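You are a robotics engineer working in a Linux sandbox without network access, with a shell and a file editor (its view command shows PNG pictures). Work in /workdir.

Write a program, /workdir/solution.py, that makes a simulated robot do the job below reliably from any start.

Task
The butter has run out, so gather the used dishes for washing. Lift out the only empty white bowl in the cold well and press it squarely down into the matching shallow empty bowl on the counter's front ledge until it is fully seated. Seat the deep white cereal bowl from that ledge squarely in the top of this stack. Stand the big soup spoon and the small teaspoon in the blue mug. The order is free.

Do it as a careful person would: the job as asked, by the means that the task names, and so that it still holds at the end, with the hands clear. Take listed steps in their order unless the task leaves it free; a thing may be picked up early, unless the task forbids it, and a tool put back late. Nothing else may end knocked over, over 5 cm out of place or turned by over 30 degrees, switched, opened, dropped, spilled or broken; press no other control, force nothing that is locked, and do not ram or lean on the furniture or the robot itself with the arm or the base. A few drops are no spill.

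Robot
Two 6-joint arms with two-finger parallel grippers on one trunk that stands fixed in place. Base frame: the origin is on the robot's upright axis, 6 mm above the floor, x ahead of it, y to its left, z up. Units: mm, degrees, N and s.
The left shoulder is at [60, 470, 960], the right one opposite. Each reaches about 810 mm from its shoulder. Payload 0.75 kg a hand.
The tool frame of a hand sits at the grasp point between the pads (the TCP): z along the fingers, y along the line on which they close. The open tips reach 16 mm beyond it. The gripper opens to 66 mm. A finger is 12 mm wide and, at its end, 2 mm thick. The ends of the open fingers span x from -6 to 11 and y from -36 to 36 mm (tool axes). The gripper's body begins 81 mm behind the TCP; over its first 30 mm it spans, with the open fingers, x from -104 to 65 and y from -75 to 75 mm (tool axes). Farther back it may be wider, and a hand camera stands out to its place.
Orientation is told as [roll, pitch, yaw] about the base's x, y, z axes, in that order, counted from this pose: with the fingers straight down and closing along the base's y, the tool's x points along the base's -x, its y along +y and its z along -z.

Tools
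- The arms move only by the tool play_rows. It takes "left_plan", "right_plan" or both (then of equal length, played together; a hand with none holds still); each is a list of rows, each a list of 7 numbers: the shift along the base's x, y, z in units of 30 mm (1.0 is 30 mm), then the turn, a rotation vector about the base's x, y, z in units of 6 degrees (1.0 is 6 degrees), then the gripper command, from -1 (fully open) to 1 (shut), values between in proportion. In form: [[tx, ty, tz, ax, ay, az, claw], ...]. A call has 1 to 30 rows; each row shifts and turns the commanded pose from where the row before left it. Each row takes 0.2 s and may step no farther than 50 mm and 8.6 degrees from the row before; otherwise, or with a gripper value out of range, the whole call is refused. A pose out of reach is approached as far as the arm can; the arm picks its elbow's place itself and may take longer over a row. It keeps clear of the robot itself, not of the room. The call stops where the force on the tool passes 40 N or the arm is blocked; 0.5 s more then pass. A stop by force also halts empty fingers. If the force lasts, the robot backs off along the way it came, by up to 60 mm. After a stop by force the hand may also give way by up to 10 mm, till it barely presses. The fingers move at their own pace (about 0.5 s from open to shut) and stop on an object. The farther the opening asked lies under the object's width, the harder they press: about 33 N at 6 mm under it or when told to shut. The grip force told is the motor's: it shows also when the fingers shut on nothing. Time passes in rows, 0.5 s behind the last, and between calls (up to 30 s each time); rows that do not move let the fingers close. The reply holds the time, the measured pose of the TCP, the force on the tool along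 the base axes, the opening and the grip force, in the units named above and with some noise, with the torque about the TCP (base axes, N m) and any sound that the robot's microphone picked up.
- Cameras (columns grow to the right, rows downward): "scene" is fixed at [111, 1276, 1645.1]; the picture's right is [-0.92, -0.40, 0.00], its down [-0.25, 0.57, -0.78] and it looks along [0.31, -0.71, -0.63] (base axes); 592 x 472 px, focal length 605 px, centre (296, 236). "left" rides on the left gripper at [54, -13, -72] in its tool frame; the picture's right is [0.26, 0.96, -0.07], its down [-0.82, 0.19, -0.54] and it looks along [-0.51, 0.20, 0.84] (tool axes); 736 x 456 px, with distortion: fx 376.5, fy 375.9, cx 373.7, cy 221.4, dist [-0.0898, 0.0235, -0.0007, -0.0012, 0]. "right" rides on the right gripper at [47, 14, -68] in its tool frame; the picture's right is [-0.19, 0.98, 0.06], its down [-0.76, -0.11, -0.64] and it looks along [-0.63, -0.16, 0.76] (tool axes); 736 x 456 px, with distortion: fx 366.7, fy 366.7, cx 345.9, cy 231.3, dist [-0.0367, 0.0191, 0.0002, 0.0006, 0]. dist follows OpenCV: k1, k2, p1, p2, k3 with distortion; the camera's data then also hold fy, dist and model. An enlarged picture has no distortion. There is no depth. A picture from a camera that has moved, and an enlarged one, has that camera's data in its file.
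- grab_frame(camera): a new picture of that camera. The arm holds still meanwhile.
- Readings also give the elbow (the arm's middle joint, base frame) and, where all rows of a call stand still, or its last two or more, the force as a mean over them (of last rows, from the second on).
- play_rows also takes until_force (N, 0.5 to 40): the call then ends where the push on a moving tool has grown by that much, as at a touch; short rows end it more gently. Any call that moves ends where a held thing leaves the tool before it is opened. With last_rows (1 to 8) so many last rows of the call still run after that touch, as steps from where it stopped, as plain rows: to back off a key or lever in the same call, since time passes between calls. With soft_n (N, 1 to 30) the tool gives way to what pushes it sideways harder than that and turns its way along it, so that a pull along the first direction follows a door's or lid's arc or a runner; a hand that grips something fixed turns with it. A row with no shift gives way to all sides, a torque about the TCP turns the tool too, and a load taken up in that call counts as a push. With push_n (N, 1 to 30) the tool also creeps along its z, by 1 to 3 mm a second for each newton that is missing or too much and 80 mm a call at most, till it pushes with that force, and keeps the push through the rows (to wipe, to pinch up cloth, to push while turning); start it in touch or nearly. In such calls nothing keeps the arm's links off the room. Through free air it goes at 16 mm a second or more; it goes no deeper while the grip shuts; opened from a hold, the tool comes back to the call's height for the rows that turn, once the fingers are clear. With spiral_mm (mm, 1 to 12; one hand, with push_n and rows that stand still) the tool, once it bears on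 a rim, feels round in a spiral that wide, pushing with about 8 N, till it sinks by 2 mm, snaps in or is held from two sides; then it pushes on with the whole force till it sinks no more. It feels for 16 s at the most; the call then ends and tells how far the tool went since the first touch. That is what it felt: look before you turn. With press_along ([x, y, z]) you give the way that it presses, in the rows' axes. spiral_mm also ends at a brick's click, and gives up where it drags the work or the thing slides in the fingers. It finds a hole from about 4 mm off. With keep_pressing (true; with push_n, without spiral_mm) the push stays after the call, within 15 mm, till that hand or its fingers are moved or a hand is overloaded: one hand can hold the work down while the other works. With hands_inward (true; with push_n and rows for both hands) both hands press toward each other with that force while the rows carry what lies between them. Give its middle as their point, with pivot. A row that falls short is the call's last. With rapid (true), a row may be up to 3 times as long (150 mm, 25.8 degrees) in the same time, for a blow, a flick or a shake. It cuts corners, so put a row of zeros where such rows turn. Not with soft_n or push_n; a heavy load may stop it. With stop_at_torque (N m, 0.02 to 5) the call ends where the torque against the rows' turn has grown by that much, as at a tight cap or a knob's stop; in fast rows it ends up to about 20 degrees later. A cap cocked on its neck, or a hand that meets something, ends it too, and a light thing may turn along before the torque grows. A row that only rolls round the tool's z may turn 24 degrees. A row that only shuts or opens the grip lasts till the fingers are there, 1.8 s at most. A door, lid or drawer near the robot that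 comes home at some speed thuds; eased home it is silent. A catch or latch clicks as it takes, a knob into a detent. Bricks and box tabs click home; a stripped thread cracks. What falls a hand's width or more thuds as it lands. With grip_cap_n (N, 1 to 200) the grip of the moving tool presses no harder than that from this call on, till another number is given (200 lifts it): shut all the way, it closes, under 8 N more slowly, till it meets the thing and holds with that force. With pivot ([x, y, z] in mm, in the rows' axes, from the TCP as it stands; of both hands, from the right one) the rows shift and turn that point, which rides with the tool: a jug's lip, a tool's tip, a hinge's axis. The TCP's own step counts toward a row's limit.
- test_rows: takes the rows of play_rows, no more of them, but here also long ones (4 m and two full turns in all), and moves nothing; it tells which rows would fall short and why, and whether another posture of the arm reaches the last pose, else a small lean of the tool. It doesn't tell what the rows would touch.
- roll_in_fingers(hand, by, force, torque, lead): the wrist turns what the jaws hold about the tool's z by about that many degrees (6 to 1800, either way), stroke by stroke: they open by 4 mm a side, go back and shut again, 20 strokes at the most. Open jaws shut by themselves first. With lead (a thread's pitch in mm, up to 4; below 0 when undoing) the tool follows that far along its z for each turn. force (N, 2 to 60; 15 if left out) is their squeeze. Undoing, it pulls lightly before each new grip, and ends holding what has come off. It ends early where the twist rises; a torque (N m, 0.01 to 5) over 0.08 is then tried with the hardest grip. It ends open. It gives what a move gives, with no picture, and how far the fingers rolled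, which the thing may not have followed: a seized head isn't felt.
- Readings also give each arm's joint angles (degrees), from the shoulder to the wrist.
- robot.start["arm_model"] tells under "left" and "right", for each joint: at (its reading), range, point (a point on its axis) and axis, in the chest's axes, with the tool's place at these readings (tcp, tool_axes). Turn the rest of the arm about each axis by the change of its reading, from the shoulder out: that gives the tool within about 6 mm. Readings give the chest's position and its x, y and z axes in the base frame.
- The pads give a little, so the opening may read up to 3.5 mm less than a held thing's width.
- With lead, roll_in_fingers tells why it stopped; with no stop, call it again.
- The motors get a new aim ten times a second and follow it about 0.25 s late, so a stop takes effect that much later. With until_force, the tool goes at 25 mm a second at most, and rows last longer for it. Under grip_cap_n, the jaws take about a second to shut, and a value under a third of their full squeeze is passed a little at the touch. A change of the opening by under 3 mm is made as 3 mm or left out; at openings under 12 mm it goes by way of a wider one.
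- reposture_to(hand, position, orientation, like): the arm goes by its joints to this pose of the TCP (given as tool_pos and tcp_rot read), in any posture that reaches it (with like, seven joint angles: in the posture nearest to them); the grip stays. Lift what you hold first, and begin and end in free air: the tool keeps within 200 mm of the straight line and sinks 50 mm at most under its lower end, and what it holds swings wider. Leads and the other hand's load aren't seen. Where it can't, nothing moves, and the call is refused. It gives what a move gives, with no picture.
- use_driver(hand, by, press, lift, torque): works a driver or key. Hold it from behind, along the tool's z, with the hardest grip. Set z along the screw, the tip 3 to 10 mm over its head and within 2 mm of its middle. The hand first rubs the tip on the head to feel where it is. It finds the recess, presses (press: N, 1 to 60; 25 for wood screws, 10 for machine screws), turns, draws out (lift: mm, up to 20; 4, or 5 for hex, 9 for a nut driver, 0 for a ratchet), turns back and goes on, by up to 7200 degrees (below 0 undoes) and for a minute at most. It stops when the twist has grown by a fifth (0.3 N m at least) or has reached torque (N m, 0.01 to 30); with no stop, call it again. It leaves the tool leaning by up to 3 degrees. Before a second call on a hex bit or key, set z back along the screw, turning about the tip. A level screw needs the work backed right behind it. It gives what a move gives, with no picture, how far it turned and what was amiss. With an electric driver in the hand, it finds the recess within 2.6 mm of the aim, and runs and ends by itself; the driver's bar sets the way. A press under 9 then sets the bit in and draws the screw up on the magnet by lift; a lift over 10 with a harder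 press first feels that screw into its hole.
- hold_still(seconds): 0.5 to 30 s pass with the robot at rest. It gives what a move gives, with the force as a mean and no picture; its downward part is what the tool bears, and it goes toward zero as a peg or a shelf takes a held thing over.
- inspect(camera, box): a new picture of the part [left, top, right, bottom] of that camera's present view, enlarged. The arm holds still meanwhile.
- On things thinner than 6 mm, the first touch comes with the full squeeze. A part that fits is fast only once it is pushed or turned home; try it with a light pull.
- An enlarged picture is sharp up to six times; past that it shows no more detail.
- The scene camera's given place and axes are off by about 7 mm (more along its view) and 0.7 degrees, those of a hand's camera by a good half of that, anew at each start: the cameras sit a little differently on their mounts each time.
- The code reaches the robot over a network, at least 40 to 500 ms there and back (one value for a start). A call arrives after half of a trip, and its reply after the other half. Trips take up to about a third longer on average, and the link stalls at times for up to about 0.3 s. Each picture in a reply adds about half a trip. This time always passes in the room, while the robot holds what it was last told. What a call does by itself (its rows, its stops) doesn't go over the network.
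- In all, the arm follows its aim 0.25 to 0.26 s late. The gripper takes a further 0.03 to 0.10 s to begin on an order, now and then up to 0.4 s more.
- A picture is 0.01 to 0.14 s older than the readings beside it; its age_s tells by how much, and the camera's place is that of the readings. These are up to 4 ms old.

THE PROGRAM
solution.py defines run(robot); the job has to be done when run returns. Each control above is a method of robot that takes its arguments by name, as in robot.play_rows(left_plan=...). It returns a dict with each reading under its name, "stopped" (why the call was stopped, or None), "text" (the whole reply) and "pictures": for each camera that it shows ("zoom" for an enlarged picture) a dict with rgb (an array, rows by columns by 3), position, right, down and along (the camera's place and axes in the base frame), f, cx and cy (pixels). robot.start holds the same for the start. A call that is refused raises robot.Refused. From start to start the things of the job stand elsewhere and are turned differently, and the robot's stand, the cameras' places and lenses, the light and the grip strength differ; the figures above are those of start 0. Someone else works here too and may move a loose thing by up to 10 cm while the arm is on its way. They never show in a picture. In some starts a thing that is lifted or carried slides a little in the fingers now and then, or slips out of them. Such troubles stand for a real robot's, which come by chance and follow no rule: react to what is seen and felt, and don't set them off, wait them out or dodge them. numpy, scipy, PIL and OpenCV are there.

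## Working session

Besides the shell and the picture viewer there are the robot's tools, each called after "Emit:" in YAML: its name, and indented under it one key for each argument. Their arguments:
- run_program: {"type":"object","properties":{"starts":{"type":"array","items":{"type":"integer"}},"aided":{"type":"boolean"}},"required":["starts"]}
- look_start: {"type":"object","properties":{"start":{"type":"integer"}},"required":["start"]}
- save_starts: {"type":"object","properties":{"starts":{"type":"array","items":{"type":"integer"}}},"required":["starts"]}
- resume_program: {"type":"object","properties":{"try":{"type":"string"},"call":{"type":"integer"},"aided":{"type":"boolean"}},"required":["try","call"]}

Start 0 reads:
time: 0.0
left_tool_pos: [303.5, 424.2, 1114.4]
left_tcp_rot: [0.2, 0.4, 0.0]
left_force: [1.0, -0.6, 0.1]
left_moment: [0.0, -0.06, 0.0]
left_finger_gap: 65.9
left_grasp_force: 0.1
left_joint angles: [10.7, -19.9, 0.0, 100.0, -0.1, 100.4, 10.6]
left_elbow: [15.0, 478.9, 1261.9]
right_tool_pos: [300.2, -469.7, 1157.8]
right_tcp_rot: [0.1, 0.4, 0.1]
right_force: [-0.8, 1.3, -1.6]
right_moment: [-0.05, -0.02, 0.02]
right_finger_gap: 65.9
right_grasp_force: 0.0
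right_joint angles: [0.0, -19.3, 0.0, 90.9, 0.1, 108.8, -0.1]
right_elbow: [17.1, -470.0, 1263.0]
chest position: [-0.0, 0.2, 960.0]
chest axes: [[1.0, 0.0, 0.0], [0.0, 1.0, 0.0], [0.0, 0.0, 1.0]]
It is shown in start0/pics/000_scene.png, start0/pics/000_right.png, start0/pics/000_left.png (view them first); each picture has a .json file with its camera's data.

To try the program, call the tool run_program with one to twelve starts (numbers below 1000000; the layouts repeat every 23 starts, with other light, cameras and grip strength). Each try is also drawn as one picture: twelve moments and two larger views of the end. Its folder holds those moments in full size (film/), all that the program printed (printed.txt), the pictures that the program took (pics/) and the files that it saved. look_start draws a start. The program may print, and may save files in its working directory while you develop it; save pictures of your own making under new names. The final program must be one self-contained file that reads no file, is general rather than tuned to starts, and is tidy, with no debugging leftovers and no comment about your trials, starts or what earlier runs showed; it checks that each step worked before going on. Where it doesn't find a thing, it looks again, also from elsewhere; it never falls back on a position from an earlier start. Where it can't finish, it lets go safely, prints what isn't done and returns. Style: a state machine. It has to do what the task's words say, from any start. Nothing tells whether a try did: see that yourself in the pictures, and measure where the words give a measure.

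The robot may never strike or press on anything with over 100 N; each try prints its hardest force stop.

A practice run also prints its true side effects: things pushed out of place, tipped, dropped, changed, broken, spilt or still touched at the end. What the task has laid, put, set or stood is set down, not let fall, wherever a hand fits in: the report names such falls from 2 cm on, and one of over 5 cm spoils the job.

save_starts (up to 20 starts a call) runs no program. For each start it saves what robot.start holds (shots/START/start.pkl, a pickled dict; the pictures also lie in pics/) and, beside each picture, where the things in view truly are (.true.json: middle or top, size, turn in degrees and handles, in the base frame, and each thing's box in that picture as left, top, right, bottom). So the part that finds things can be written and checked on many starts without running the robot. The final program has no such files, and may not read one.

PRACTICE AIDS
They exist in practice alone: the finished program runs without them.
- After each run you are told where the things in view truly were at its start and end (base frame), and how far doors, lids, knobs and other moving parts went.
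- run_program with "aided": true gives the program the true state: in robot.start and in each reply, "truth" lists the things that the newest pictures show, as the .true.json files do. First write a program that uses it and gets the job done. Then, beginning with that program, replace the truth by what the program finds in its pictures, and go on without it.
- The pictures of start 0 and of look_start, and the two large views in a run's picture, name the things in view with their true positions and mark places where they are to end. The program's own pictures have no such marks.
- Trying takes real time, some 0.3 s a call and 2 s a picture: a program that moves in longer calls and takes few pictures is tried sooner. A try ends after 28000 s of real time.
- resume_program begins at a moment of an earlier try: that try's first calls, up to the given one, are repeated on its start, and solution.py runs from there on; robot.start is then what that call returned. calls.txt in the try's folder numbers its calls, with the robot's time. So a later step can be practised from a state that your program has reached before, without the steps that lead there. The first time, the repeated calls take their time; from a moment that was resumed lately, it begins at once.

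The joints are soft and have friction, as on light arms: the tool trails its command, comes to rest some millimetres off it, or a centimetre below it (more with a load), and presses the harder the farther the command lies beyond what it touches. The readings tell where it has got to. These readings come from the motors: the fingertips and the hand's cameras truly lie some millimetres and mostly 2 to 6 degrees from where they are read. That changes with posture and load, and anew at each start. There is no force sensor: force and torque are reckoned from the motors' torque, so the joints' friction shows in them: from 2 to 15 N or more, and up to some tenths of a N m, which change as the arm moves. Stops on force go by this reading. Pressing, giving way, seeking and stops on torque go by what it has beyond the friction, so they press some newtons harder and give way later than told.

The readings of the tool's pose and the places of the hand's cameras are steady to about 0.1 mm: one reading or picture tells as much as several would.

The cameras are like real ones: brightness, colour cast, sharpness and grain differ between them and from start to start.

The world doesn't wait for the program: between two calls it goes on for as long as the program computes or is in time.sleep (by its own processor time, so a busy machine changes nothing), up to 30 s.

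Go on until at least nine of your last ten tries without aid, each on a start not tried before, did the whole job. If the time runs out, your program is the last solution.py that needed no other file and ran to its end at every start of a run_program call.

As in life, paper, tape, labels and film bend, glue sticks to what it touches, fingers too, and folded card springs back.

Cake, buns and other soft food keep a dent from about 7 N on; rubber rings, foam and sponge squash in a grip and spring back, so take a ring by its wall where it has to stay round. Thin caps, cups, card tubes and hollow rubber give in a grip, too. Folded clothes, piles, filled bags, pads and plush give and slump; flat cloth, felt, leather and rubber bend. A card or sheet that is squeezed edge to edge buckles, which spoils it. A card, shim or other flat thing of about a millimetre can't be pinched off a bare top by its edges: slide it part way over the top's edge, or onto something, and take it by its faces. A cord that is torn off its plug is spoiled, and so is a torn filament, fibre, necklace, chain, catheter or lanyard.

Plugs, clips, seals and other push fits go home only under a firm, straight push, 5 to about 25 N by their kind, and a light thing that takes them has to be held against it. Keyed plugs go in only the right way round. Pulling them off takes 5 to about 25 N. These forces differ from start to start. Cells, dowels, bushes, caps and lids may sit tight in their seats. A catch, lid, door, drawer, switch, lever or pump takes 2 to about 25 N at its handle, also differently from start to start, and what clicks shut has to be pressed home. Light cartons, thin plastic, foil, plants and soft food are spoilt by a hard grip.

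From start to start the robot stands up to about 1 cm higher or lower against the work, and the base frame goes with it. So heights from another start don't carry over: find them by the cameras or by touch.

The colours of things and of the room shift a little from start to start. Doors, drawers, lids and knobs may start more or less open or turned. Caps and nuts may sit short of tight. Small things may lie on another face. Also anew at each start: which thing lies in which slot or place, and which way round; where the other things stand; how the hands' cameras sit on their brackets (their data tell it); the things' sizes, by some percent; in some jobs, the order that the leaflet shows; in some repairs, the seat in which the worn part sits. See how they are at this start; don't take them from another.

```bash
cd /workdir; ls -laR . | head -50; cat start0/pics/*.json; nproc; python3 -c "import cv2, scipy, numpy; print(cv2.__version__, scipy.__version__, numpy.__version__)"; pip list 2>/dev/null
```

```text
.:
total 16
drwxr-xr-x  4 agent agent 4096 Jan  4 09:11 .
drwxr-xr-x 22 root  root  4096 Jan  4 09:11 ..
drwxr-xr-x  2 agent agent 4096 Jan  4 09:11 pics
drwxr-xr-x  3 agent agent 4096 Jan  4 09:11 start0

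./pics:
total 8
drwxr-xr-x 2 agent agent 4096 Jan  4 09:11 .
drwxr-xr-x 4 agent agent 4096 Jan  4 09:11 ..

./start0:
total 12
drwxr-xr-x 3 agent agent 4096 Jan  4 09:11 .
drwxr-xr-x 4 agent agent 4096 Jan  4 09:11 ..
drwxr-xr-x 2 agent agent 4096 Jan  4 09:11 pics

./start0/pics:
total 1252
drwxr-xr-x 2 agent agent   4096 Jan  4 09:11 .
drwxr-xr-x 3 agent agent   4096 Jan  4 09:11 ..
-rw-r--r-- 1 agent agent    274 Jan  1  1970 000_left.json
-rw-r--r-- 1 agent agent 426582 Jan  1  1970 000_left.png
-rw-r--r-- 1 agent agent    277 Jan  1  1970 000_right.json
-rw-r--r-- 1 agent agent 361776 Jan  1  1970 000_right.png
-rw-r--r-- 1 agent agent    197 Jan  1  1970 000_scene.json
-rw-r--r-- 1 agent agent 466939 Jan  1  1970 000_scene.png
{"position": [250.1, 412.1, 1187.0], "right": [-0.263, 0.962, 0.0734], "down": [0.8239, 0.1844, 0.5358], "along": [0.5019, 0.2013, -0.8411], "f": 376.5, "cx": 373.7, "cy": 221.4, "fy": 375.9, "dist": [-0.0898, 0.0235, -0.0007, -0.0012, 0], "model": "radial", "age_s": 0.093}{"position": [254.1, -456.8, 1226.1], "right": [0.1829, 0.9817, -0.0541], "down": [0.7612, -0.1065, 0.6398], "along": [0.6222, -0.1582, -0.7667], "f": 366.7, "cx": 345.9, "cy": 231.3, "fy": 366.7, "dist": [-0.0367, 0.0191, 0.0002, 0.0006, 0], "model": "radial", "age_s": 0.077}{"position": [111.0, 1276.0, 1645.1], "right": [-0.9162, -0.4008, 0.0], "down": [-0.2511, 0.574, -0.7794], "along": [0.3124, -0.7141, -0.6265], "f": 605.0, "cx": 296.0, "cy": 236.0, "age_s": 0.092}2
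4.12.0 1.16.1 2.3.5
```

View /workdir/start0/pics/000_scene.png

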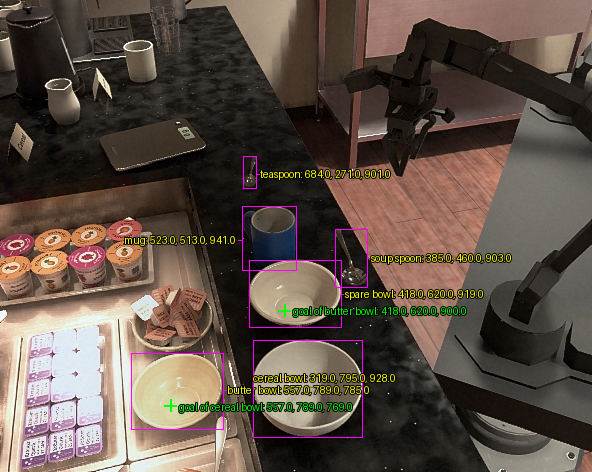

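View /workdir/start0/pics/000_right.png

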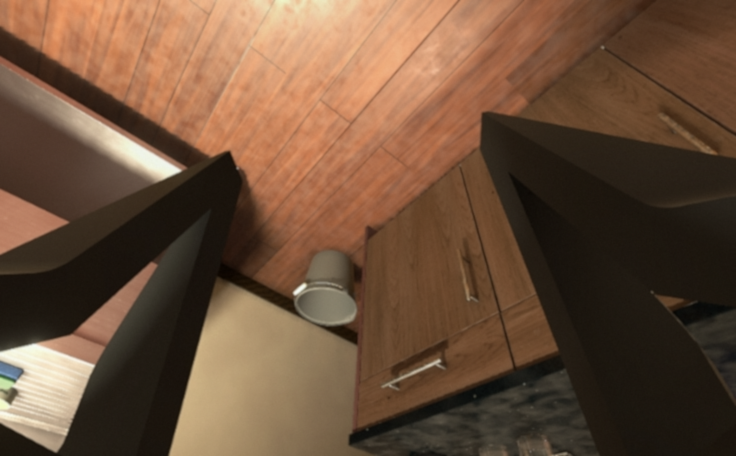

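View /workdir/start0/pics/000_left.png

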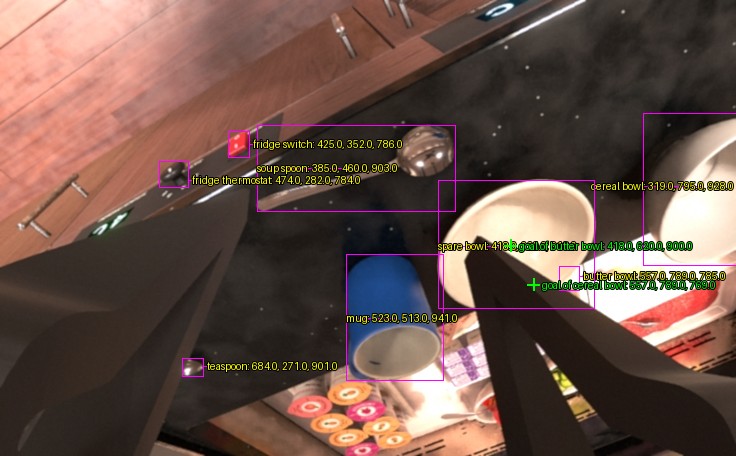

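Emit:
save_starts:
  starts: [0,1,2,3,4,5,6,7,8,9,10,11,12,13,14,15,16,17,18,19]

```text
shots/0: start.pkl, pics/000_scene.true.json, pics/000_right.true.json, pics/000_left.true.json
shots/1: start.pkl, pics/000_scene.true.json, pics/000_right.true.json, pics/000_left.true.json
shots/2: start.pkl, pics/000_scene.true.json, pics/000_right.true.json, pics/000_left.true.json
shots/3: start.pkl, pics/000_scene.true.json, pics/000_right.true.json, pics/000_left.true.json
shots/4: start.pkl, pics/000_scene.true.json, pics/000_right.true.json, pics/000_left.true.json
shots/5: start.pkl, pics/000_scene.true.json, pics/000_right.true.json, pics/000_left.true.json
shots/6: start.pkl, pics/000_scene.true.json, pics/000_right.true.json, pics/000_left.true.json
shots/7: start.pkl, pics/000_scene.true.json, pics/000_right.true.json, pics/000_left.true.json
shots/8: start.pkl, pics/000_scene.true.json, pics/000_right.true.json, pics/000_left.true.json
shots/9: start.pkl, pics/000_scene.true.json, pics/000_right.true.json, pics/000_left.true.json
shots/10: start.pkl, pics/000_scene.true.json, pics/000_right.true.json, pics/000_left.true.json
shots/11: start.pkl, pics/000_scene.true.json, pics/000_right.true.json, pics/000_left.true.json
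shots/12: start.pkl, pics/000_scene.true.json, pics/000_right.true.json, pics/000_left.true.json
shots/13: start.pkl, pics/000_scene.true.json, pics/000_right.true.json, pics/000_left.true.json
shots/14: start.pkl, pics/000_scene.true.json, pics/000_right.true.json, pics/000_left.true.json
shots/15: start.pkl, pics/000_scene.true.json, pics/000_right.true.json, pics/000_left.true.json
shots/16: start.pkl, pics/000_scene.true.json, pics/000_right.true.json, pics/000_left.true.json
shots/17: start.pkl, pics/000_scene.true.json, pics/000_right.true.json, pics/000_left.true.json
shots/18: start.pkl, pics/000_scene.true.json, pics/000_right.true.json, pics/000_left.true.json
shots/19: start.pkl, pics/000_scene.true.json, pics/000_right.true.json, pics/000_left.true.json
```

```bash
cd /workdir; ls shots/0 shots/0/pics; cat shots/0/pics/000_scene.true.json; echo; cat shots/0/pics/000_left.true.json; echo; python3 -c "
import pickle
s=pickle.load(open('shots/0/start.pkl','rb'))
for k,v in s.items():
    if k=='pictures':
        for c,p in v.items(): print(c,{a:(b if a!='rgb' else b.shape) for a,b in p.items()})
    else: print(k,':',v)
"
```

```text
shots/0:
pics
start.pkl

shots/0/pics:
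000_left.json
000_left.png
000_left.true.json
000_right.json
000_right.png
000_right.true.json
000_scene.json
000_scene.png
000_scene.true.json
{"time_s": 0.0, "things": [{"name": "butter bowl", "centre": [557.0, 789.0, 785.0], "size": [147.0, 145.0, 50.0], "yaw": -49.0, "tilt": 0, "foot_top_z": [760.0, 809.0], "box": [131, 353, 223, 429]}, {"name": "spare bowl", "top": [418.0, 620.0, 900.0], "size": [59.0, 59.0], "yaw": -54.0}, {"name": "cereal bowl", "centre": [319.0, 795.0, 928.0], "size": [150.0, 148.0, 68.0], "yaw": 67.0, "tilt": 0, "foot_top_z": [894.0, 962.0], "box": [253, 340, 362, 437]}, {"name": "butter bowl", "top": [557.0, 789.0, 766.0], "size": [59.0, 59.0], "yaw": -49.0}, {"name": "soup spoon", "centre": [385.0, 460.0, 903.0], "size": [177.0, 45.0, 18.0], "yaw": 122.0, "tilt": 0, "foot_top_z": [894.0, 912.0], "handles": [[398.0, 439.0, 903.0]], "box": [335, 229, 367, 287]}, {"name": "teaspoon", "centre": [684.0, 271.0, 901.0], "size": [140.0, 29.0, 14.0], "yaw": 113.0, "tilt": 0, "foot_top_z": [894.0, 908.0], "handles": [[691.0, 254.0, 901.0]], "box": [243, 156, 256, 188]}, {"name": "mug", "centre": [523.0, 513.0, 941.0], "size": [116.0, 78.0, 95.0], "yaw": -17.0, "tilt": 0, "foot_top_z": [894.0, 989.0], "handles": [[575.0, 498.0, 949.0]], "box": [242, 206, 296, 270]}, {"name": "spare bowl", "centre": [418.0, 620.0, 919.0], "size": [147.0, 145.0, 50.0], "yaw": -54.0, "tilt": 0, "foot_top_z": [894.0, 943.0], "box": [249, 260, 341, 327]}, {"name": "fridge switch", "centre": [425.0, 352.0, 786.0], "moves": "turns", "axis": [-0.64, 0.77, 0.0], "pivot": [428.0, 354.0, 786.0], "now": 10.0, "shut_open": [-10.0, 10.0]}, {"name": "fridge thermostat", "centre": [474.0, 282.0, 784.0], "handles": [[472.0, 280.0, 784.0]], "moves": "turns", "axis": [0.77, 0.64, 0.0], "pivot":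 [484.0, 290.0, 784.0], "now": -25.0, "shut_open": [-75.0, 75.0]}]}
{"time_s": 0.0, "things": [{"name": "butter bowl", "centre": [557.0, 789.0, 785.0], "size": [147.0, 145.0, 50.0], "yaw": -49.0, "tilt": 0, "foot_top_z": [760.0, 809.0], "box": [559, 266, 579, 290]}, {"name": "spare bowl", "top": [418.0, 620.0, 900.0], "size": [59.0, 59.0], "yaw": -54.0}, {"name": "cereal bowl", "centre": [319.0, 795.0, 928.0], "size": [150.0, 148.0, 68.0], "yaw": 67.0, "tilt": 0, "foot_top_z": [894.0, 962.0], "box": [643, 113, 760, 265]}, {"name": "butter bowl", "top": [557.0, 789.0, 766.0], "size": [59.0, 59.0], "yaw": -49.0}, {"name": "soup spoon", "centre": [385.0, 460.0, 903.0], "size": [177.0, 45.0, 18.0], "yaw": 122.0, "tilt": 0, "foot_top_z": [894.0, 912.0], "handles": [[398.0, 439.0, 903.0]], "box": [257, 125, 455, 211]}, {"name": "teaspoon", "centre": [684.0, 271.0, 901.0], "size": [140.0, 29.0, 14.0], "yaw": 113.0, "tilt": 0, "foot_top_z": [894.0, 908.0], "handles": [[691.0, 254.0, 901.0]], "box": [182, 358, 203, 376]}, {"name": "mug", "centre": [523.0, 513.0, 941.0], "size": [116.0, 78.0, 95.0], "yaw": -17.0, "tilt": 0, "foot_top_z": [894.0, 989.0], "handles": [[575.0, 498.0, 949.0]], "box": [346, 254, 443, 380]}, {"name": "spare bowl", "centre": [418.0, 620.0, 919.0], "size": [147.0, 145.0, 50.0], "yaw": -54.0, "tilt": 0, "foot_top_z": [894.0, 943.0], "box": [438, 180, 594, 308]}, {"name": "fridge switch", "centre": [425.0, 352.0, 786.0], "moves": "turns", "axis": [-0.64, 0.77, 0.0], "pivot": [428.0, 354.0, 786.0], "now": 10.0, "shut_open": [-10.0, 10.0], "box": [228, 131, 249, 157]}, {"name": "fridge thermostat", "centre": [474.0, 282.0, 784.0], "handles": [[472.0, 280.0, 784.0]], "moves": "turns", "axis": [0.77, 0.64, 0.0], "pivot": [484.0, 290.0, 784.0], "now": -25.0, "shut_open":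 [-75.0, 75.0], "box": [159, 161, 188, 187]}]}
stopped : None
text : time: 0.0
left_tool_pos: [303.5, 424.2, 1114.4]
left_tcp_rot: [0.2, 0.4, 0.0]
left_force: [1.0, -0.6, 0.1]
left_moment: [0.0, -0.06, 0.0]
left_finger_gap: 65.9
left_grasp_force: 0.1
left_joint angles: [10.7, -19.9, 0.0, 100.0, -0.1, 100.4, 10.6]
left_elbow: [15.0, 478.9, 1261.9]
right_tool_pos: [300.2, -469.7, 1157.8]
right_tcp_rot: [0.1, 0.4, 0.1]
right_force: [-0.8, 1.3, -1.6]
right_moment: [-0.05, -0.02, 0.02]
right_finger_gap: 65.9
right_grasp_force: 0.0
right_joint angles: [0.0, -19.3, 0.0, 90.9, 0.1, 108.8, -0.1]
right_elbow: [17.1, -470.0, 1263.0]
chest position: [-0.0, 0.2, 960.0]
chest axes: [[1.0, 0.0, 0.0], [0.0, 1.0, 0.0], [0.0, 0.0, 1.0]]
time : 0.0
left_tool_pos : [303.5, 424.2, 1114.4]
left_tcp_rot : [0.2, 0.4, 0.0]
left_force : [1.0, -0.6, 0.1]
left_moment : [0.0, -0.06, 0.0]
left_finger_gap : 65.9
left_grasp_force : 0.1
left_joint angles : [10.7, -19.9, 0.0, 100.0, -0.1, 100.4, 10.6]
left_elbow : [15.0, 478.9, 1261.9]
right_tool_pos : [300.2, -469.7, 1157.8]
right_tcp_rot : [0.1, 0.4, 0.1]
right_force : [-0.8, 1.3, -1.6]
right_moment : [-0.05, -0.02, 0.02]
right_finger_gap : 65.9
right_grasp_force : 0.0
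right_joint angles : [0.0, -19.3, 0.0, 90.9, 0.1, 108.8, -0.1]
right_elbow : [17.1, -470.0, 1263.0]
chest position : [-0.0, 0.2, 960.0]
chest axes : [[1.0, 0.0, 0.0], [0.0, 1.0, 0.0], [0.0, 0.0, 1.0]]
scene {'position': array([ 111. , 1276. , 1645.1]), 'right': array([-0.9162, -0.4008,  0.    ]), 'down': array([-0.2511,  0.574 , -0.7794]), 'along': array([ 0.3124, -0.7141, -0.6265]), 'f': 605.0, 'cx': 296.0, 'cy': 236.0, 'age_s': 0.092, 'rgb': (472, 592, 3)}
right {'position': array([ 254.1, -456.8, 1226.1]), 'right': array([ 0.1829,  0.9817, -0.0541]), 'down': array([ 0.7612, -0.1065,  0.6398]), 'along': array([ 0.6222, -0.1582, -0.7667]), 'f': 366.7, 'cx': 345.9, 'cy': 231.3, 'fy': 366.7, 'dist': array([-0.0367,  0.0191,  0.0002,  0.0006,  0.    ]), 'model': 'radial', 'age_s': 0.077, 'rgb': (456, 736, 3)}
left {'position': array([ 250.1,  412.1, 1187. ]), 'right': array([-0.263 ,  0.962 ,  0.0734]), 'down': array([0.8239, 0.1844, 0.5358]), 'along': array([ 0.5019,  0.2013, -0.8411]), 'f': 376.5, 'cx': 373.7, 'cy': 221.4, 'fy': 375.9, 'dist': array([-0.0898,  0.0235, -0.0007, -0.0012,  0.    ]), 'model': 'radial', 'age_s': 0.093, 'rgb': (456, 736, 3)}
arm_model : {'left': {'at': [10.7, -19.87, 0.0, 99.97, -0.07, 100.41, 10.6], 'range': [[-175.0, 175.0], [-104.0, 70.0], [0.0, 0.0], [2.0, 178.0], [-175.0, 175.0], [-105.0, 126.0], [-175.0, 175.0]], 'point': [[60.0, 470.0, -48.0], [60.0, 470.0, 0.0], [60.0, 470.0, 0.0], [14.8, 478.5, 302.4], [208.4, 442.0, 336.8], [305.2, 423.7, 354.0], [304.3, 423.9, 249.3]], 'axis': [[0.0, 0.0, -1.0], [0.1857, 0.9826, 0.0], [0.0, 0.0, 0.0], [0.1857, 0.9826, 0.0], [-0.968, 0.1829, -0.1721], [0.1855, 0.9826, 0.0011], [0.0084, -0.0027, 1.0]], 'slides': [False, False, False, False, False, False, False], 'tcp': [303.6, 424.2, 154.3], 'tool_axes':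 [[-1.0, 0.0008, 0.0076], [0.0009, 1.0, 0.0027], [-0.0076, 0.0027, -1.0]]}, 'right': {'at': [-0.01, -19.32, 0.0, 90.9, 0.09, 108.83, -0.12], 'range': [[-175.0, 175.0], [-104.0, 70.0], [0.0, 0.0], [2.0, 178.0], [-175.0, 175.0], [-105.0, 126.0], [-175.0, 175.0]], 'point': [[60.0, -470.0, -48.1], [60.0, -470.0, 0.0], [60.0, -470.0, 0.0], [17.0, -470.0, 302.8], [206.7, -470.0, 366.0], [301.6, -470.0, 397.6], [300.8, -469.9, 292.9]], 'axis': [[0.0, 0.0, 1.0], [0.0001, 1.0, 0.0], [0.0, 0.0, 0.0], [0.0001, 1.0, 0.0], [0.9488, -0.0001, 0.3159], [-0.0004, 1.0, 0.0014], [-0.0072, 0.0014, -1.0]], 'slides': [False, False, False, False, False, False, False], 'tcp': [300.2, -469.7, 197.9], 'tool_axes': [[-1.0, -0.0017, 0.0064], [-0.0016, 1.0, 0.0014], [-0.0064, 0.0014, -1.0]]}}
```

```bash
cd /workdir; mkdir -p dev view; cat > dev/summ.py <<'E'
import json,pickle,sys,glob,os
import numpy as np
for s in sorted(int(x) for x in os.listdir('shots')):
    st=pickle.load(open(f'shots/{s}/start.pkl','rb'))
    T={}
    for c in ['scene','left','right']:
        for t in json.load(open(f'shots/{s}/pics/000_{c}.true.json'))['things']:
            if 'centre' in t: T.setdefault(t['name'],t)
    p=st['pictures']['scene']
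    print(s,'cam',p['position'],p['along'],p['f'],p['rgb'].shape,'L',st['left_tool_pos'],'R',st['right_tool_pos'])
    for n,t in T.items():
        print('    ',n,t['centre'],t.get('size'),t.get('yaw'),t.get('tilt'),t.get('foot_top_z'),t.get('handles'),t.get('axis',''))
E
python3 dev/summ.py
python3 -c "
from PIL import Image
for k in range(2):
  for c,(w,h) in [('scene',(592,472))]:
    im=Image.new('RGB',(w*3,h*3))
    for i in range(9):
        a=Image.open(f'shots/{k*9+i+1}/pics/000_{c}.png'); im.paste(a.resize((w,h)),((i%3)*w,(i//3)*h))
    im.save(f'view/m_{c}{k}.png')
"
```

```text
0 cam [ 111.  1276.  1645.1] [ 0.3124 -0.7141 -0.6265] 605.0 (472, 592, 3) L [303.5, 424.2, 1114.4] R [300.2, -469.7, 1157.8]
     butter bowl [557.0, 789.0, 785.0] [147.0, 145.0, 50.0] -49.0 0 [760.0, 809.0] None 
     cereal bowl [319.0, 795.0, 928.0] [150.0, 148.0, 68.0] 67.0 0 [894.0, 962.0] None 
     soup spoon [385.0, 460.0, 903.0] [177.0, 45.0, 18.0] 122.0 0 [894.0, 912.0] [[398.0, 439.0, 903.0]] 
     teaspoon [684.0, 271.0, 901.0] [140.0, 29.0, 14.0] 113.0 0 [894.0, 908.0] [[691.0, 254.0, 901.0]] 
     mug [523.0, 513.0, 941.0] [116.0, 78.0, 95.0] -17.0 0 [894.0, 989.0] [[575.0, 498.0, 949.0]] 
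     spare bowl [418.0, 620.0, 919.0] [147.0, 145.0, 50.0] -54.0 0 [894.0, 943.0] None 
     fridge switch [425.0, 352.0, 786.0] None None None None None [-0.64, 0.77, 0.0]
     fridge thermostat [474.0, 282.0, 784.0] None None None None [[472.0, 280.0, 784.0]] [0.77, 0.64, 0.0]
1 cam [  215.5 -1327.   1924.2] [ 0.1056  0.7208 -0.685 ] 520.0 (472, 592, 3) L [300.5, 470.5, 1157.8] R [251.7, -334.7, 1179.2]
     butter bowl [605.0, -306.0, 783.0] [147.0, 145.0, 50.0] -96.0 0 [759.0, 808.0] None 
     cereal bowl [416.0, -141.0, 927.0] [150.0, 148.0, 68.0] -106.0 0 [893.0, 961.0] None 
     soup spoon [343.0, -773.0, 902.0] [177.0, 45.0, 18.0] -156.0 0 [893.0, 911.0] [[366.0, -762.0, 901.0]] 
     teaspoon [287.0, -593.0, 900.0] [140.0, 29.0, 14.0] -133.0 0 [893.0, 907.0] [[301.0, -578.0, 899.0]] 
     side plate [429.0, 376.0, 933.0] [200.0, 197.0, 20.0] -100.0 0 [923.0, 944.0] None 
     spare bowl [375.0, -329.0, 917.0] [147.0, 145.0, 50.0] -101.0 0 [893.0, 942.0] None 
     mug [402.0, -599.0, 940.0] [116.0, 78.0, 95.0] 66.0 0 [893.0, 988.0] [[423.0, -550.0, 948.0]] 
     fridge switch [217.0, -528.0, 785.0] None None None None None [0.09, 1.0, 0.0]
     plate cupboard drawer [516.0, 419.0, 772.0] None None None None [[272.0, 440.0, 789.0]] [-1.0, 0.09, 0.0]
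2 cam [1032.5 -918.4 1641.3] [-0.6271  0.4985 -0.5986] 544.4 (472, 592, 3) L [300.3, 470.3, 1157.4] R [271.9, -318.5, 1155.4]
     butter bowl [655.0, -315.0, 790.0] [147.0, 145.0, 50.0] -93.0 0 [765.0, 815.0] None 
     cereal bowl [481.0, -138.0, 933.0] [150.0, 148.0, 68.0] -172.0 0 [899.0, 967.0] None 
     soup spoon [311.0, -552.0, 909.0] [177.0, 45.0, 18.0] -60.0 0 [899.0, 918.0] [[299.0, -531.0, 908.0]] 
     teaspoon [307.0, -750.0, 907.0] [140.0, 29.0, 14.0] -141.0 0 [899.0, 914.0] [[322.0, -738.0, 906.0]] 
     side plate [490.0, 377.0, 940.0] [200.0, 197.0, 20.0] -101.0 0 [930.0, 950.0] None 
     spare bowl [472.0, -336.0, 924.0] [147.0, 145.0, 50.0] -93.0 0 [899.0, 949.0] None 
     fridge switch [257.0, -522.0, 792.0] None None None None None [0.11, 0.99, 0.0]
     mug [467.0, -611.0, 947.0] [116.0, 78.0, 95.0] 93.0 0 [899.0, 994.0] [[464.0, -558.0, 955.0]] 
     cold well thermostat [298.0, -89.0, 790.0] None None None None [[295.0, -88.0, 790.0]] [0.99, -0.11, 0.0]
3 cam [ 969.8  412.3 1755.9] [-0.5715 -0.2646 -0.7768] 483.0 (472, 592, 3) L [332.2, 412.3, 1166.4] R [300.4, -469.9, 1157.7]
     butter bowl [616.0, 367.0, 781.0] [147.0, 145.0, 50.0] -91.0 0 [756.0, 806.0] None 
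     cereal bowl [436.0, 526.0, 924.0] [150.0, 148.0, 68.0] 100.0 0 [890.0, 958.0] None 
     soup spoon [331.0, -108.0, 900.0] [177.0, 45.0, 18.0] 135.0 0 [890.0, 909.0] [[349.0, -125.0, 899.0]] 
     teaspoon [331.0, 143.0, 897.0] [140.0, 29.0, 14.0] -155.0 0 [890.0, 904.0] [[348.0, 152.0, 897.0]] 
     spare bowl [364.0, 311.0, 915.0] [147.0, 145.0, 50.0] 88.0 0 [890.0, 940.0] None 
     mug [455.0, 119.0, 938.0] [116.0, 78.0, 95.0] -104.0 0 [890.0, 985.0] [[442.0, 67.0, 946.0]] 
     glass cupboard drawer [476.0, -500.0, 770.0] None None None None [[231.0, -509.0, 787.0]] [-1.0, -0.04, 0.0]
     kitchen scale tare button [664.0, -440.0, 909.0] None None None None [[664.0, -440.0, 911.0]] [0.0, 0.0, -1.0]
4 cam [1114.1  448.  1646.8] [-0.6573 -0.2902 -0.6955] 501.4 (472, 592, 3) L [285.5, 305.8, 1163.1] R [300.2, -469.7, 1158.2]
     butter bowl [715.0, 315.0, 800.0] [147.0, 145.0, 50.0] -91.0 0 [775.0, 825.0] None 
     cereal bowl [518.0, 474.0, 943.0] [150.0, 148.0, 68.0] 100.0 0 [909.0, 977.0] None 
     soup spoon [368.0, 107.0, 919.0] [177.0, 45.0, 18.0] 78.0 0 [909.0, 928.0] [[363.0, 83.0, 918.0]] 
     teaspoon [543.0, -170.0, 917.0] [140.0, 29.0, 14.0] 108.0 0 [909.0, 924.0] [[549.0, -188.0, 916.0]] 
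     spare bowl [500.0, 294.0, 934.0] [147.0, 145.0, 50.0] -97.0 0 [909.0, 959.0] None 
     mug [525.0, 80.0, 957.0] [116.0, 78.0, 95.0] 82.0 0 [909.0, 1004.0] [[533.0, 133.0, 965.0]] 
     fridge switch [318.0, 93.0, 802.0] None None None None None [0.07, 1.0, 0.0]
     cold well thermostat [343.0, 527.0, 800.0] None None None None [[340.0, 528.0, 800.0]] [1.0, -0.07, 0.0]
5 cam [ 871.7  715.6 1598. ] [-0.4631 -0.5803 -0.6699] 499.6 (472, 592, 3) L [269.2, 231.0, 1162.6] R [289.0, -32.6, 1104.3]
     butter bowl [709.0, 299.0, 784.0] [147.0, 145.0, 50.0] -91.0 0 [759.0, 808.0] None 
     cereal bowl [478.0, 411.0, 927.0] [150.0, 148.0, 68.0] 97.0 0 [893.0, 961.0] None 
     soup spoon [447.0, -198.0, 902.0] [177.0, 45.0, 18.0] -95.0 0 [893.0, 911.0] [[449.0, -173.0, 902.0]] 
     teaspoon [409.0, -19.0, 900.0] [140.0, 29.0, 14.0] 128.0 0 [893.0, 907.0] [[421.0, -34.0, 899.0]] 
     fridge thermostat [344.0, -68.0, 783.0] None None None None [[341.0, -68.0, 783.0]] [1.0, 0.08, 0.0]
     fridge switch [344.0, 18.0, 785.0] None None None None None [-0.08, 1.0, 0.0]
     mug [577.0, 18.0, 940.0] [116.0, 78.0, 95.0] 57.0 0 [893.0, 988.0] [[606.0, 62.0, 948.0]] 
     spare bowl [496.0, 231.0, 918.0] [147.0, 145.0, 50.0] -85.0 0 [893.0, 942.0] None 
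     cold well thermostat [300.0, 450.0, 783.0] None None None None [[297.0, 450.0, 783.0]] [1.0, 0.08, 0.0]
6 cam [ 415.3 -962.  1816.5] [-0.0205  0.5944 -0.8039] 344.9 (472, 592, 3) L [300.2, 470.3, 1157.8] R [271.7, -359.1, 1187.0]
     butter bowl [630.0, -377.0, 781.0] [147.0, 145.0, 50.0] -93.0 0 [756.0, 806.0] None 
     cereal bowl [454.0, -211.0, 924.0] [150.0, 148.0, 68.0] 170.0 0 [890.0, 958.0] None 
     soup spoon [299.0, -456.0, 899.0] [177.0, 45.0, 18.0] 79.0 0 [890.0, 909.0] [[294.0, -480.0, 899.0]] 
     teaspoon [378.0, -808.0, 897.0] [140.0, 29.0, 14.0] 0.0 0 [890.0, 904.0] [[359.0, -809.0, 897.0]] 
     side plate [396.0, 255.0, 931.0] [200.0, 197.0, 20.0] -127.0 0 [921.0, 941.0] None 
     spare bowl [450.0, -391.0, 915.0] [147.0, 145.0, 50.0] 177.0 0 [890.0, 940.0] None 
     mug [426.0, -630.0, 938.0] [116.0, 78.0, 95.0] -40.0 0 [890.0, 985.0] [[467.0, -664.0, 946.0]] 
7 cam [1065.4  103.6 1869.2] [-0.6413 -0.18   -0.7459] 393.7 (472, 592, 3) L [300.5, 469.8, 1157.1] R [288.6, -430.3, 1148.6]
     butter bowl [617.0, -295.0, 798.0] [147.0, 145.0, 50.0] -94.0 0 [773.0, 823.0] None 
     cereal bowl [455.0, -135.0, 941.0] [150.0, 148.0, 68.0] -128.0 0 [907.0, 975.0] None 
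     soup spoon [256.0, -448.0, 917.0] [177.0, 45.0, 18.0] 93.0 0 [907.0, 926.0] [[257.0, -473.0, 916.0]] 
     teaspoon [352.0, -819.0, 914.0] [140.0, 29.0, 14.0] 141.0 0 [907.0, 922.0] [[367.0, -831.0, 914.0]] 
     mug [418.0, -534.0, 955.0] [116.0, 78.0, 95.0] -74.0 0 [907.0, 1002.0] [[432.0, -585.0, 963.0]] 
     side plate [443.0, 364.0, 948.0] [200.0, 197.0, 20.0] -156.0 0 [938.0, 958.0] None 
     spare bowl [460.0, -340.0, 932.0] [147.0, 145.0, 50.0] -15.0 0 [907.0, 957.0] None 
     fridge thermostat [216.0, -611.0, 797.0] None None None None [[213.0, -611.0, 797.0]] [1.0, -0.06, 0.0]
     foil lid [561.0, -489.0, 835.0] None None None None None 
8 cam [ 986.4  -25.9 1692.3] [-0.5723  0.1572 -0.8048] 541.7 (472, 592, 3) L [321.2, 368.2, 1133.0] R [287.8, -40.1, 1108.3]
     butter bowl [707.0, 335.0, 781.0] [147.0, 145.0, 50.0] -89.0 0 [756.0, 806.0] None 
     cereal bowl [536.0, 475.0, 924.0] [150.0, 148.0, 68.0] -101.0 0 [890.0, 958.0] None 
     soup spoon [517.0, -136.0, 899.0] [177.0, 45.0, 18.0] 76.0 0 [890.0, 908.0] [[511.0, -160.0, 899.0]] 
     teaspoon [379.0, 11.0, 897.0] [140.0, 29.0, 14.0] -81.0 0 [890.0, 904.0] [[376.0, 30.0, 897.0]] 
     spare bowl [506.0, 290.0, 915.0] [147.0, 145.0, 50.0] -90.0 0 [890.0, 940.0] None 
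     fridge thermostat [310.0, 20.0, 780.0] None None None None [[307.0, 20.0, 780.0]] [1.0, -0.06, 0.0]
     fridge switch [323.0, 104.0, 783.0] None None None None None [0.06, 1.0, 0.0]
     mug [539.0, 134.0, 937.0] [116.0, 78.0, 95.0] -105.0 0 [890.0, 985.0] [[525.0, 82.0, 945.0]] 
     cold well thermostat [344.0, 539.0, 780.0] None None None None [[341.0, 539.0, 780.0]] [1.0, -0.06, 0.0]
     cooling switch [357.0, 623.0, 783.0] None None None None None [0.06, 1.0, 0.0]
9 cam [ 734.7  746.1 1860. ] [-0.2879 -0.4785 -0.8296] 371.9 (472, 592, 3) L [241.9, 341.4, 1199.3] R [299.7, -469.8, 1157.4]
     butter bowl [748.0, 486.0, 794.0] [147.0, 145.0, 50.0] -95.0 0 [769.0, 818.0] None 
     cereal bowl [612.0, 646.0, 937.0] [150.0, 148.0, 68.0] 80.0 0 [903.0, 971.0] None 
     soup spoon [406.0, 224.0, 912.0] [177.0, 45.0, 18.0] -99.0 0 [903.0, 921.0] [[410.0, 248.0, 912.0]] 
     teaspoon [538.0, 80.0, 910.0] [140.0, 29.0, 14.0] 165.0 0 [903.0, 917.0] [[556.0, 75.0, 909.0]] 
     mug [578.0, -581.0, 950.0] [116.0, 78.0, 95.0] -117.0 0 [903.0, 998.0] [[554.0, -629.0, 958.0]] 
     tumbler [470.0, -730.0, 945.0] [79.0, 77.0, 85.0] -97.0 0 [903.0, 988.0] None 
     fridge switch [341.0, 282.0, 795.0] None None None None None [0.12, 0.99, 0.0]
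     glass cupboard drawer [483.0, -349.0, 782.0] None None None None [[239.0, -320.0, 799.0]] [-0.99, 0.12, 0.0]
     fridge thermostat [323.0, 198.0, 793.0] None None None None [[320.0, 199.0, 793.0]] [0.99, -0.12, 0.0]
     spare bowl [562.0, 470.0, 928.0] [147.0, 145.0, 50.0] -86.0 0 [903.0, 952.0] None 
10 cam [1052.2  408.9 1751.5] [-0.6646 -0.4212 -0.6171] 437.1 (472, 592, 3) L [300.0, 469.9, 1157.2] R [341.1, -464.8, 1167.3]
     butter bowl [611.0, -325.0, 789.0] [147.0, 145.0, 50.0] -96.0 0 [764.0, 813.0] None 
     cereal bowl [423.0, -171.0, 932.0] [150.0, 148.0, 68.0] -127.0 0 [898.0, 966.0] None 
     soup spoon [416.0, -847.0, 907.0] [177.0, 45.0, 18.0] 90.0 0 [898.0, 916.0] [[417.0, -872.0, 907.0]] 
     teaspoon [312.0, -413.0, 905.0] [140.0, 29.0, 14.0] -80.0 0 [898.0, 912.0] [[308.0, -394.0, 904.0]] 
     mug [317.0, -567.0, 945.0] [116.0, 78.0, 95.0] -150.0 0 [898.0, 993.0] [[270.0, -593.0, 953.0]] 
     spare bowl [402.0, -354.0, 923.0] [147.0, 145.0, 50.0] -99.0 0 [898.0, 947.0] None 
     side plate [374.0, 311.0, 939.0] [200.0, 197.0, 20.0] -41.0 0 [929.0, 949.0] None 
     foil lid [559.0, -514.0, 825.0] None None None None None 
11 cam [ 922.1  562.6 1731.5] [-0.5372 -0.3936 -0.746 ] 490.4 (472, 592, 3) L [332.1, 373.0, 1126.2] R [300.5, -470.4, 1157.4]
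     butter bowl [622.0, 350.0, 798.0] [147.0, 145.0, 50.0] -89.0 0 [773.0, 822.0] None 
     cereal bowl [455.0, 481.0, 941.0] [150.0, 148.0, 68.0] 119.0 0 [907.0, 975.0] None 
     soup spoon [478.0, -44.0, 916.0] [177.0, 45.0, 18.0] 21.0 0 [907.0, 925.0] [[455.0, -53.0, 916.0]] 
     teaspoon [391.0, 80.0, 914.0] [140.0, 29.0, 14.0] -176.0 0 [907.0, 921.0] [[410.0, 82.0, 914.0]] 
     spare bowl [448.0, 286.0, 932.0] [147.0, 145.0, 50.0] -176.0 0 [907.0, 956.0] None 
     mug [522.0, 110.0, 954.0] [116.0, 78.0, 95.0] 76.0 0 [907.0, 1002.0] [[535.0, 162.0, 962.0]] 
     kitchen scale tare button [625.0, -441.0, 926.0] None None None None [[625.0, -441.0, 927.0]] [0.0, 0.0, -1.0]
     foil lid [612.0, 226.0, 832.0] None None None None None 
     serving fork [583.0, 494.0, 790.0] [190.0, 26.0, 15.0] -101.0 174 [775.0, 806.0] None 
     cream cheese portion [615.0, 227.0, 825.0] [47.0, 41.0, 16.0] -75.0 25 [808.0, 842.0] None 
12 cam [ 982.8  593.9 1570.7] [-0.6287 -0.4359 -0.644 ] 492.7 (472, 592, 3) L [396.5, 386.0, 1116.4] R [300.1, -470.1, 1158.3]
     butter bowl [619.0, 333.0, 788.0] [147.0, 145.0, 50.0] -86.0 0 [763.0, 813.0] None 
     cereal bowl [437.0, 481.0, 931.0] [150.0, 148.0, 68.0] -95.0 0 [897.0, 965.0] None 
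     soup spoon [302.0, 6.0, 906.0] [177.0, 45.0, 18.0] 71.0 0 [897.0, 916.0] [[294.0, -18.0, 906.0]] 
     teaspoon [339.0, -176.0, 904.0] [140.0, 29.0, 14.0] 31.0 0 [897.0, 911.0] [[322.0, -186.0, 904.0]] 
     spare bowl [450.0, 312.0, 922.0] [147.0, 145.0, 50.0] -90.0 0 [897.0, 947.0] None 
     mug [454.0, 145.0, 945.0] [116.0, 78.0, 95.0] 54.0 0 [897.0, 992.0] [[485.0, 188.0, 953.0]] 
     kitchen scale tare button [489.0, -378.0, 916.0] None None None None [[489.0, -378.0, 918.0]] [0.0, 0.0, -1.0]
     kitchen scale [591.0, -372.0, 906.0] [170.0, 220.0, 18.0] -119.0 0 [897.0, 915.0] None 
     foil lid [602.0, 213.0, 823.0] None None None None None 
     cream cheese portion [605.0, 214.0, 815.0] [47.0, 41.0, 16.0] -81.0 25 [798.0, 832.0] None 
     serving fork [599.0, 483.0, 781.0] [190.0, 26.0, 15.0] -107.0 174 [765.0, 796.0] None 
13 cam [1013.1  276.1 1794.1] [-0.5971 -0.0615 -0.7998] 415.0 (472, 592, 3) L [302.1, 744.7, 1100.7] R [273.2, -98.5, 1111.8]
     butter bowl [656.0, 171.0, 784.0] [147.0, 145.0, 50.0] -85.0 0 [759.0, 809.0] None 
     cereal bowl [439.0, 309.0, 927.0] [150.0, 148.0, 68.0] 28.0 0 [893.0, 961.0] None 
     soup spoon [348.0, -107.0, 902.0] [177.0, 45.0, 18.0] 179.0 0 [893.0, 912.0] [[373.0, -108.0, 902.0]] 
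     teaspoon [527.0, -257.0, 900.0] [140.0, 29.0, 14.0] 94.0 0 [893.0, 907.0] [[528.0, -276.0, 900.0]] 
     side plate [394.0, 840.0, 934.0] [200.0, 197.0, 20.0] -94.0 0 [924.0, 944.0] None 
     mug [502.0, -82.0, 941.0] [116.0, 78.0, 95.0] 180.0 0 [893.0, 988.0] [[448.0, -82.0, 949.0]] 
     fridge switch [274.0, -82.0, 786.0] None None None None None [-0.01, 1.0, 0.0]
     fridge thermostat [268.0, -167.0, 783.0] None None None None [[264.0, -167.0, 783.0]] [1.0, 0.01, 0.0]
     spare bowl [442.0, 135.0, 918.0] [147.0, 145.0, 50.0] -86.0 0 [893.0, 943.0] None 
14 cam [ 634.9  655.6 1803. ] [-0.266  -0.4861 -0.8324] 456.5 (472, 592, 3) L [296.0, 409.6, 1122.9] R [300.1, -469.7, 1157.2]
     butter bowl [636.0, 407.0, 794.0] [147.0, 145.0, 50.0] -88.0 0 [769.0, 818.0] None 
     cereal bowl [437.0, 520.0, 937.0] [150.0, 148.0, 68.0] -83.0 0 [903.0, 971.0] None 
     soup spoon [347.0, 143.0, 912.0] [177.0, 45.0, 18.0] -113.0 0 [903.0, 921.0] [[357.0, 166.0, 912.0]] 
     teaspoon [478.0, -105.0, 910.0] [140.0, 29.0, 14.0] -49.0 0 [903.0, 917.0] [[465.0, -91.0, 909.0]] 
     spare bowl [474.0, 359.0, 928.0] [147.0, 145.0, 50.0] 179.0 0 [903.0, 952.0] None 
     cold well thermostat [251.0, 563.0, 793.0] None None None None [[248.0, 563.0, 793.0]] [1.0, 0.05, 0.0]
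     mug [477.0, 112.0, 950.0] [116.0, 78.0, 95.0] -74.0 0 [903.0, 998.0] [[492.0, 61.0, 958.0]] 
     cooling switch [254.0, 648.0, 795.0] None None None None None [-0.05, 1.0, 0.0]
     kitchen scale tare button [575.0, -253.0, 922.0] None None None None [[575.0, -253.0, 923.0]] [0.0, 0.0, -1.0]
     glass cupboard drawer [528.0, -469.0, 782.0] None None None None [[283.0, -482.0, 799.0]] [-1.0, -0.05, 0.0]
15 cam [ 448.6 1466.7 1915.5] [-0.0055 -0.8373 -0.5468] 648.4 (472, 592, 3) L [310.1, 171.9, 1126.5] R [281.6, -70.9, 1126.6]
     butter bowl [641.0, 255.0, 799.0] [147.0, 145.0, 50.0] -82.0 0 [774.0, 824.0] None 
     cereal bowl [458.0, 387.0, 942.0] [150.0, 148.0, 68.0] 112.0 0 [908.0, 976.0] None 
     soup spoon [396.0, -105.0, 918.0] [177.0, 45.0, 18.0] 102.0 0 [908.0, 927.0] [[401.0, -129.0, 917.0]] 
     teaspoon [494.0, -207.0, 915.0] [140.0, 29.0, 14.0] -62.0 0 [908.0, 923.0] [[484.0, -190.0, 915.0]] 
     spare bowl [461.0, 204.0, 933.0] [147.0, 145.0, 50.0] 109.0 0 [908.0, 958.0] None 
     mug [507.0, -61.0, 956.0] [116.0, 78.0, 95.0] -170.0 0 [908.0, 1003.0] [[455.0, -70.0, 964.0]] 
     fridge switch [268.0, -14.0, 801.0] None None None None None [-0.03, 1.0, 0.0]
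     fridge thermostat [264.0, -99.0, 798.0] None None None None [[260.0, -99.0, 798.0]] [1.0, 0.03, 0.0]
     foil lid [611.0, 130.0, 834.0] None None None None None 
     cream cheese portion [614.0, 131.0, 826.0] [47.0, 41.0, 16.0] -78.0 25 [809.0, 843.0] None 
16 cam [1045.5 -257.8 1844.6] [-0.6155  0.2849 -0.7349] 419.9 (472, 592, 3) L [320.1, 453.8, 1180.2] R [300.1, -469.7, 1157.2]
     butter bowl [641.0, 556.0, 784.0] [147.0, 145.0, 50.0] -84.0 0 [759.0, 809.0] None 
     cereal bowl [425.0, 677.0, 927.0] [150.0, 148.0, 68.0] 51.0 0 [893.0, 961.0] None 
     soup spoon [344.0, 301.0, 902.0] [177.0, 45.0, 18.0] -78.0 0 [893.0, 911.0] [[339.0, 325.0, 902.0]] 
     teaspoon [510.0, 37.0, 900.0] [140.0, 29.0, 14.0] 26.0 0 [893.0, 907.0] [[493.0, 29.0, 900.0]] 
     spare bowl [438.0, 483.0, 918.0] [147.0, 145.0, 50.0] -86.0 0 [893.0, 943.0] None 
     mug [536.0, 236.0, 940.0] [116.0, 78.0, 95.0] 74.0 0 [893.0, 988.0] [[551.0, 288.0, 948.0]] 
17 cam [1089.6  388.  1742.6] [-0.6298 -0.209  -0.7481] 470.4 (472, 592, 3) L [328.4, 372.6, 1155.5] R [300.5, -470.0, 1157.0]
     butter bowl [663.0, 396.0, 794.0] [147.0, 145.0, 50.0] -96.0 0 [769.0, 818.0] None 
     cereal bowl [477.0, 547.0, 937.0] [150.0, 148.0, 68.0] 137.0 0 [903.0, 971.0] None 
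     soup spoon [335.0, -31.0, 912.0] [177.0, 45.0, 18.0] 78.0 0 [903.0, 921.0] [[330.0, -55.0, 912.0]] 
     teaspoon [335.0, 184.0, 910.0] [140.0, 29.0, 14.0] -75.0 0 [903.0, 917.0] [[330.0, 202.0, 910.0]] 
     spare bowl [416.0, 372.0, 928.0] [147.0, 145.0, 50.0] -9.0 0 [903.0, 952.0] None 
     kitchen scale tare button [557.0, -423.0, 922.0] None None None None [[557.0, -423.0, 923.0]] [0.0, 0.0, -1.0]
     mug [495.0, 126.0, 950.0] [116.0, 78.0, 95.0] -5.0 0 [903.0, 998.0] [[548.0, 121.0, 958.0]] 
     glass cupboard drawer [455.0, -461.0, 783.0] None None None None [[210.0, -449.0, 800.0]] [-1.0, 0.05, 0.0]
     kitchen scale [606.0, -333.0, 912.0] [170.0, 220.0, 18.0] -61.0 0 [903.0, 921.0] None 
     cold well thermostat [282.0, 594.0, 793.0] None None None None [[279.0, 594.0, 793.0]] [1.0, -0.05, 0.0]
18 cam [1066.9   12.8 1845.1] [-0.6312 -0.1131 -0.7673] 384.1 (472, 592, 3) L [396.5, 470.4, 1121.7] R [366.4, -391.7, 1126.8]
     butter bowl [636.0, -279.0, 798.0] [147.0, 145.0, 50.0] -102.0 0 [773.0, 823.0] None 
     cereal bowl [446.0, -124.0, 941.0] [150.0, 148.0, 68.0] 74.0 0 [907.0, 975.0] None 
     soup spoon [278.0, -509.0, 916.0] [177.0, 45.0, 18.0] 107.0 0 [907.0, 925.0] [[286.0, -533.0, 916.0]] 
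     teaspoon [400.0, -704.0, 914.0] [140.0, 29.0, 14.0] -57.0 0 [907.0, 921.0] [[390.0, -687.0, 914.0]] 
     side plate [472.0, 412.0, 948.0] [200.0, 197.0, 20.0] -102.0 0 [938.0, 958.0] None 
     spare bowl [400.0, -309.0, 932.0] [147.0, 145.0, 50.0] -91.0 0 [907.0, 957.0] None 
     mug [435.0, -492.0, 954.0] [116.0, 78.0, 95.0] 156.0 0 [907.0, 1002.0] [[386.0, -470.0, 962.0]] 
     foil lid [569.0, -465.0, 834.0] None None None None None 
19 cam [ 990.4 1020.6 1617.2] [-0.5566 -0.5526 -0.6204] 471.3 (472, 592, 3) L [326.6, 382.8, 1125.9] R [300.0, -469.8, 1157.9]
     butter bowl [690.0, 643.0, 797.0] [147.0, 145.0, 50.0] -87.0 0 [772.0, 822.0] None 
     cereal bowl [508.0, 803.0, 940.0] [150.0, 148.0, 68.0] -88.0 0 [906.0, 974.0] None 
     soup spoon [341.0, 442.0, 916.0] [177.0, 45.0, 18.0] -92.0 0 [906.0, 925.0] [[341.0, 467.0, 915.0]] 
     teaspoon [452.0, 169.0, 913.0] [140.0, 29.0, 14.0] -78.0 0 [906.0, 921.0] [[447.0, 188.0, 913.0]] 
     mug [503.0, 425.0, 954.0] [116.0, 78.0, 95.0] 172.0 0 [906.0, 1001.0] [[450.0, 432.0, 962.0]] 
     tumbler [506.0, -586.0, 949.0] [77.0, 75.0, 86.0] -93.0 0 [906.0, 992.0] None 
     fridge switch [311.0, 415.0, 799.0] None None None None None [0.05, 1.0, 0.0]
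     fridge thermostat [299.0, 330.0, 796.0] None None None None [[296.0, 331.0, 796.0]] [1.0, -0.05, 0.0]
     spare bowl [518.0, 607.0, 931.0] [147.0, 145.0, 50.0] -78.0 0 [906.0, 956.0] None 
     lid [459.0, -876.0, 1111.0] None None None None [[471.0, -870.0, 1134.0]] [0.46, -0.89, 0.0]
     foil lid [642.0, 458.0, 834.0] None None None None None 
     orange juice paddle [693.0, -666.0, 1081.0] None None None None [[691.0, -666.0, 1063.0]] [-0.05, -1.0, 0.0]
```

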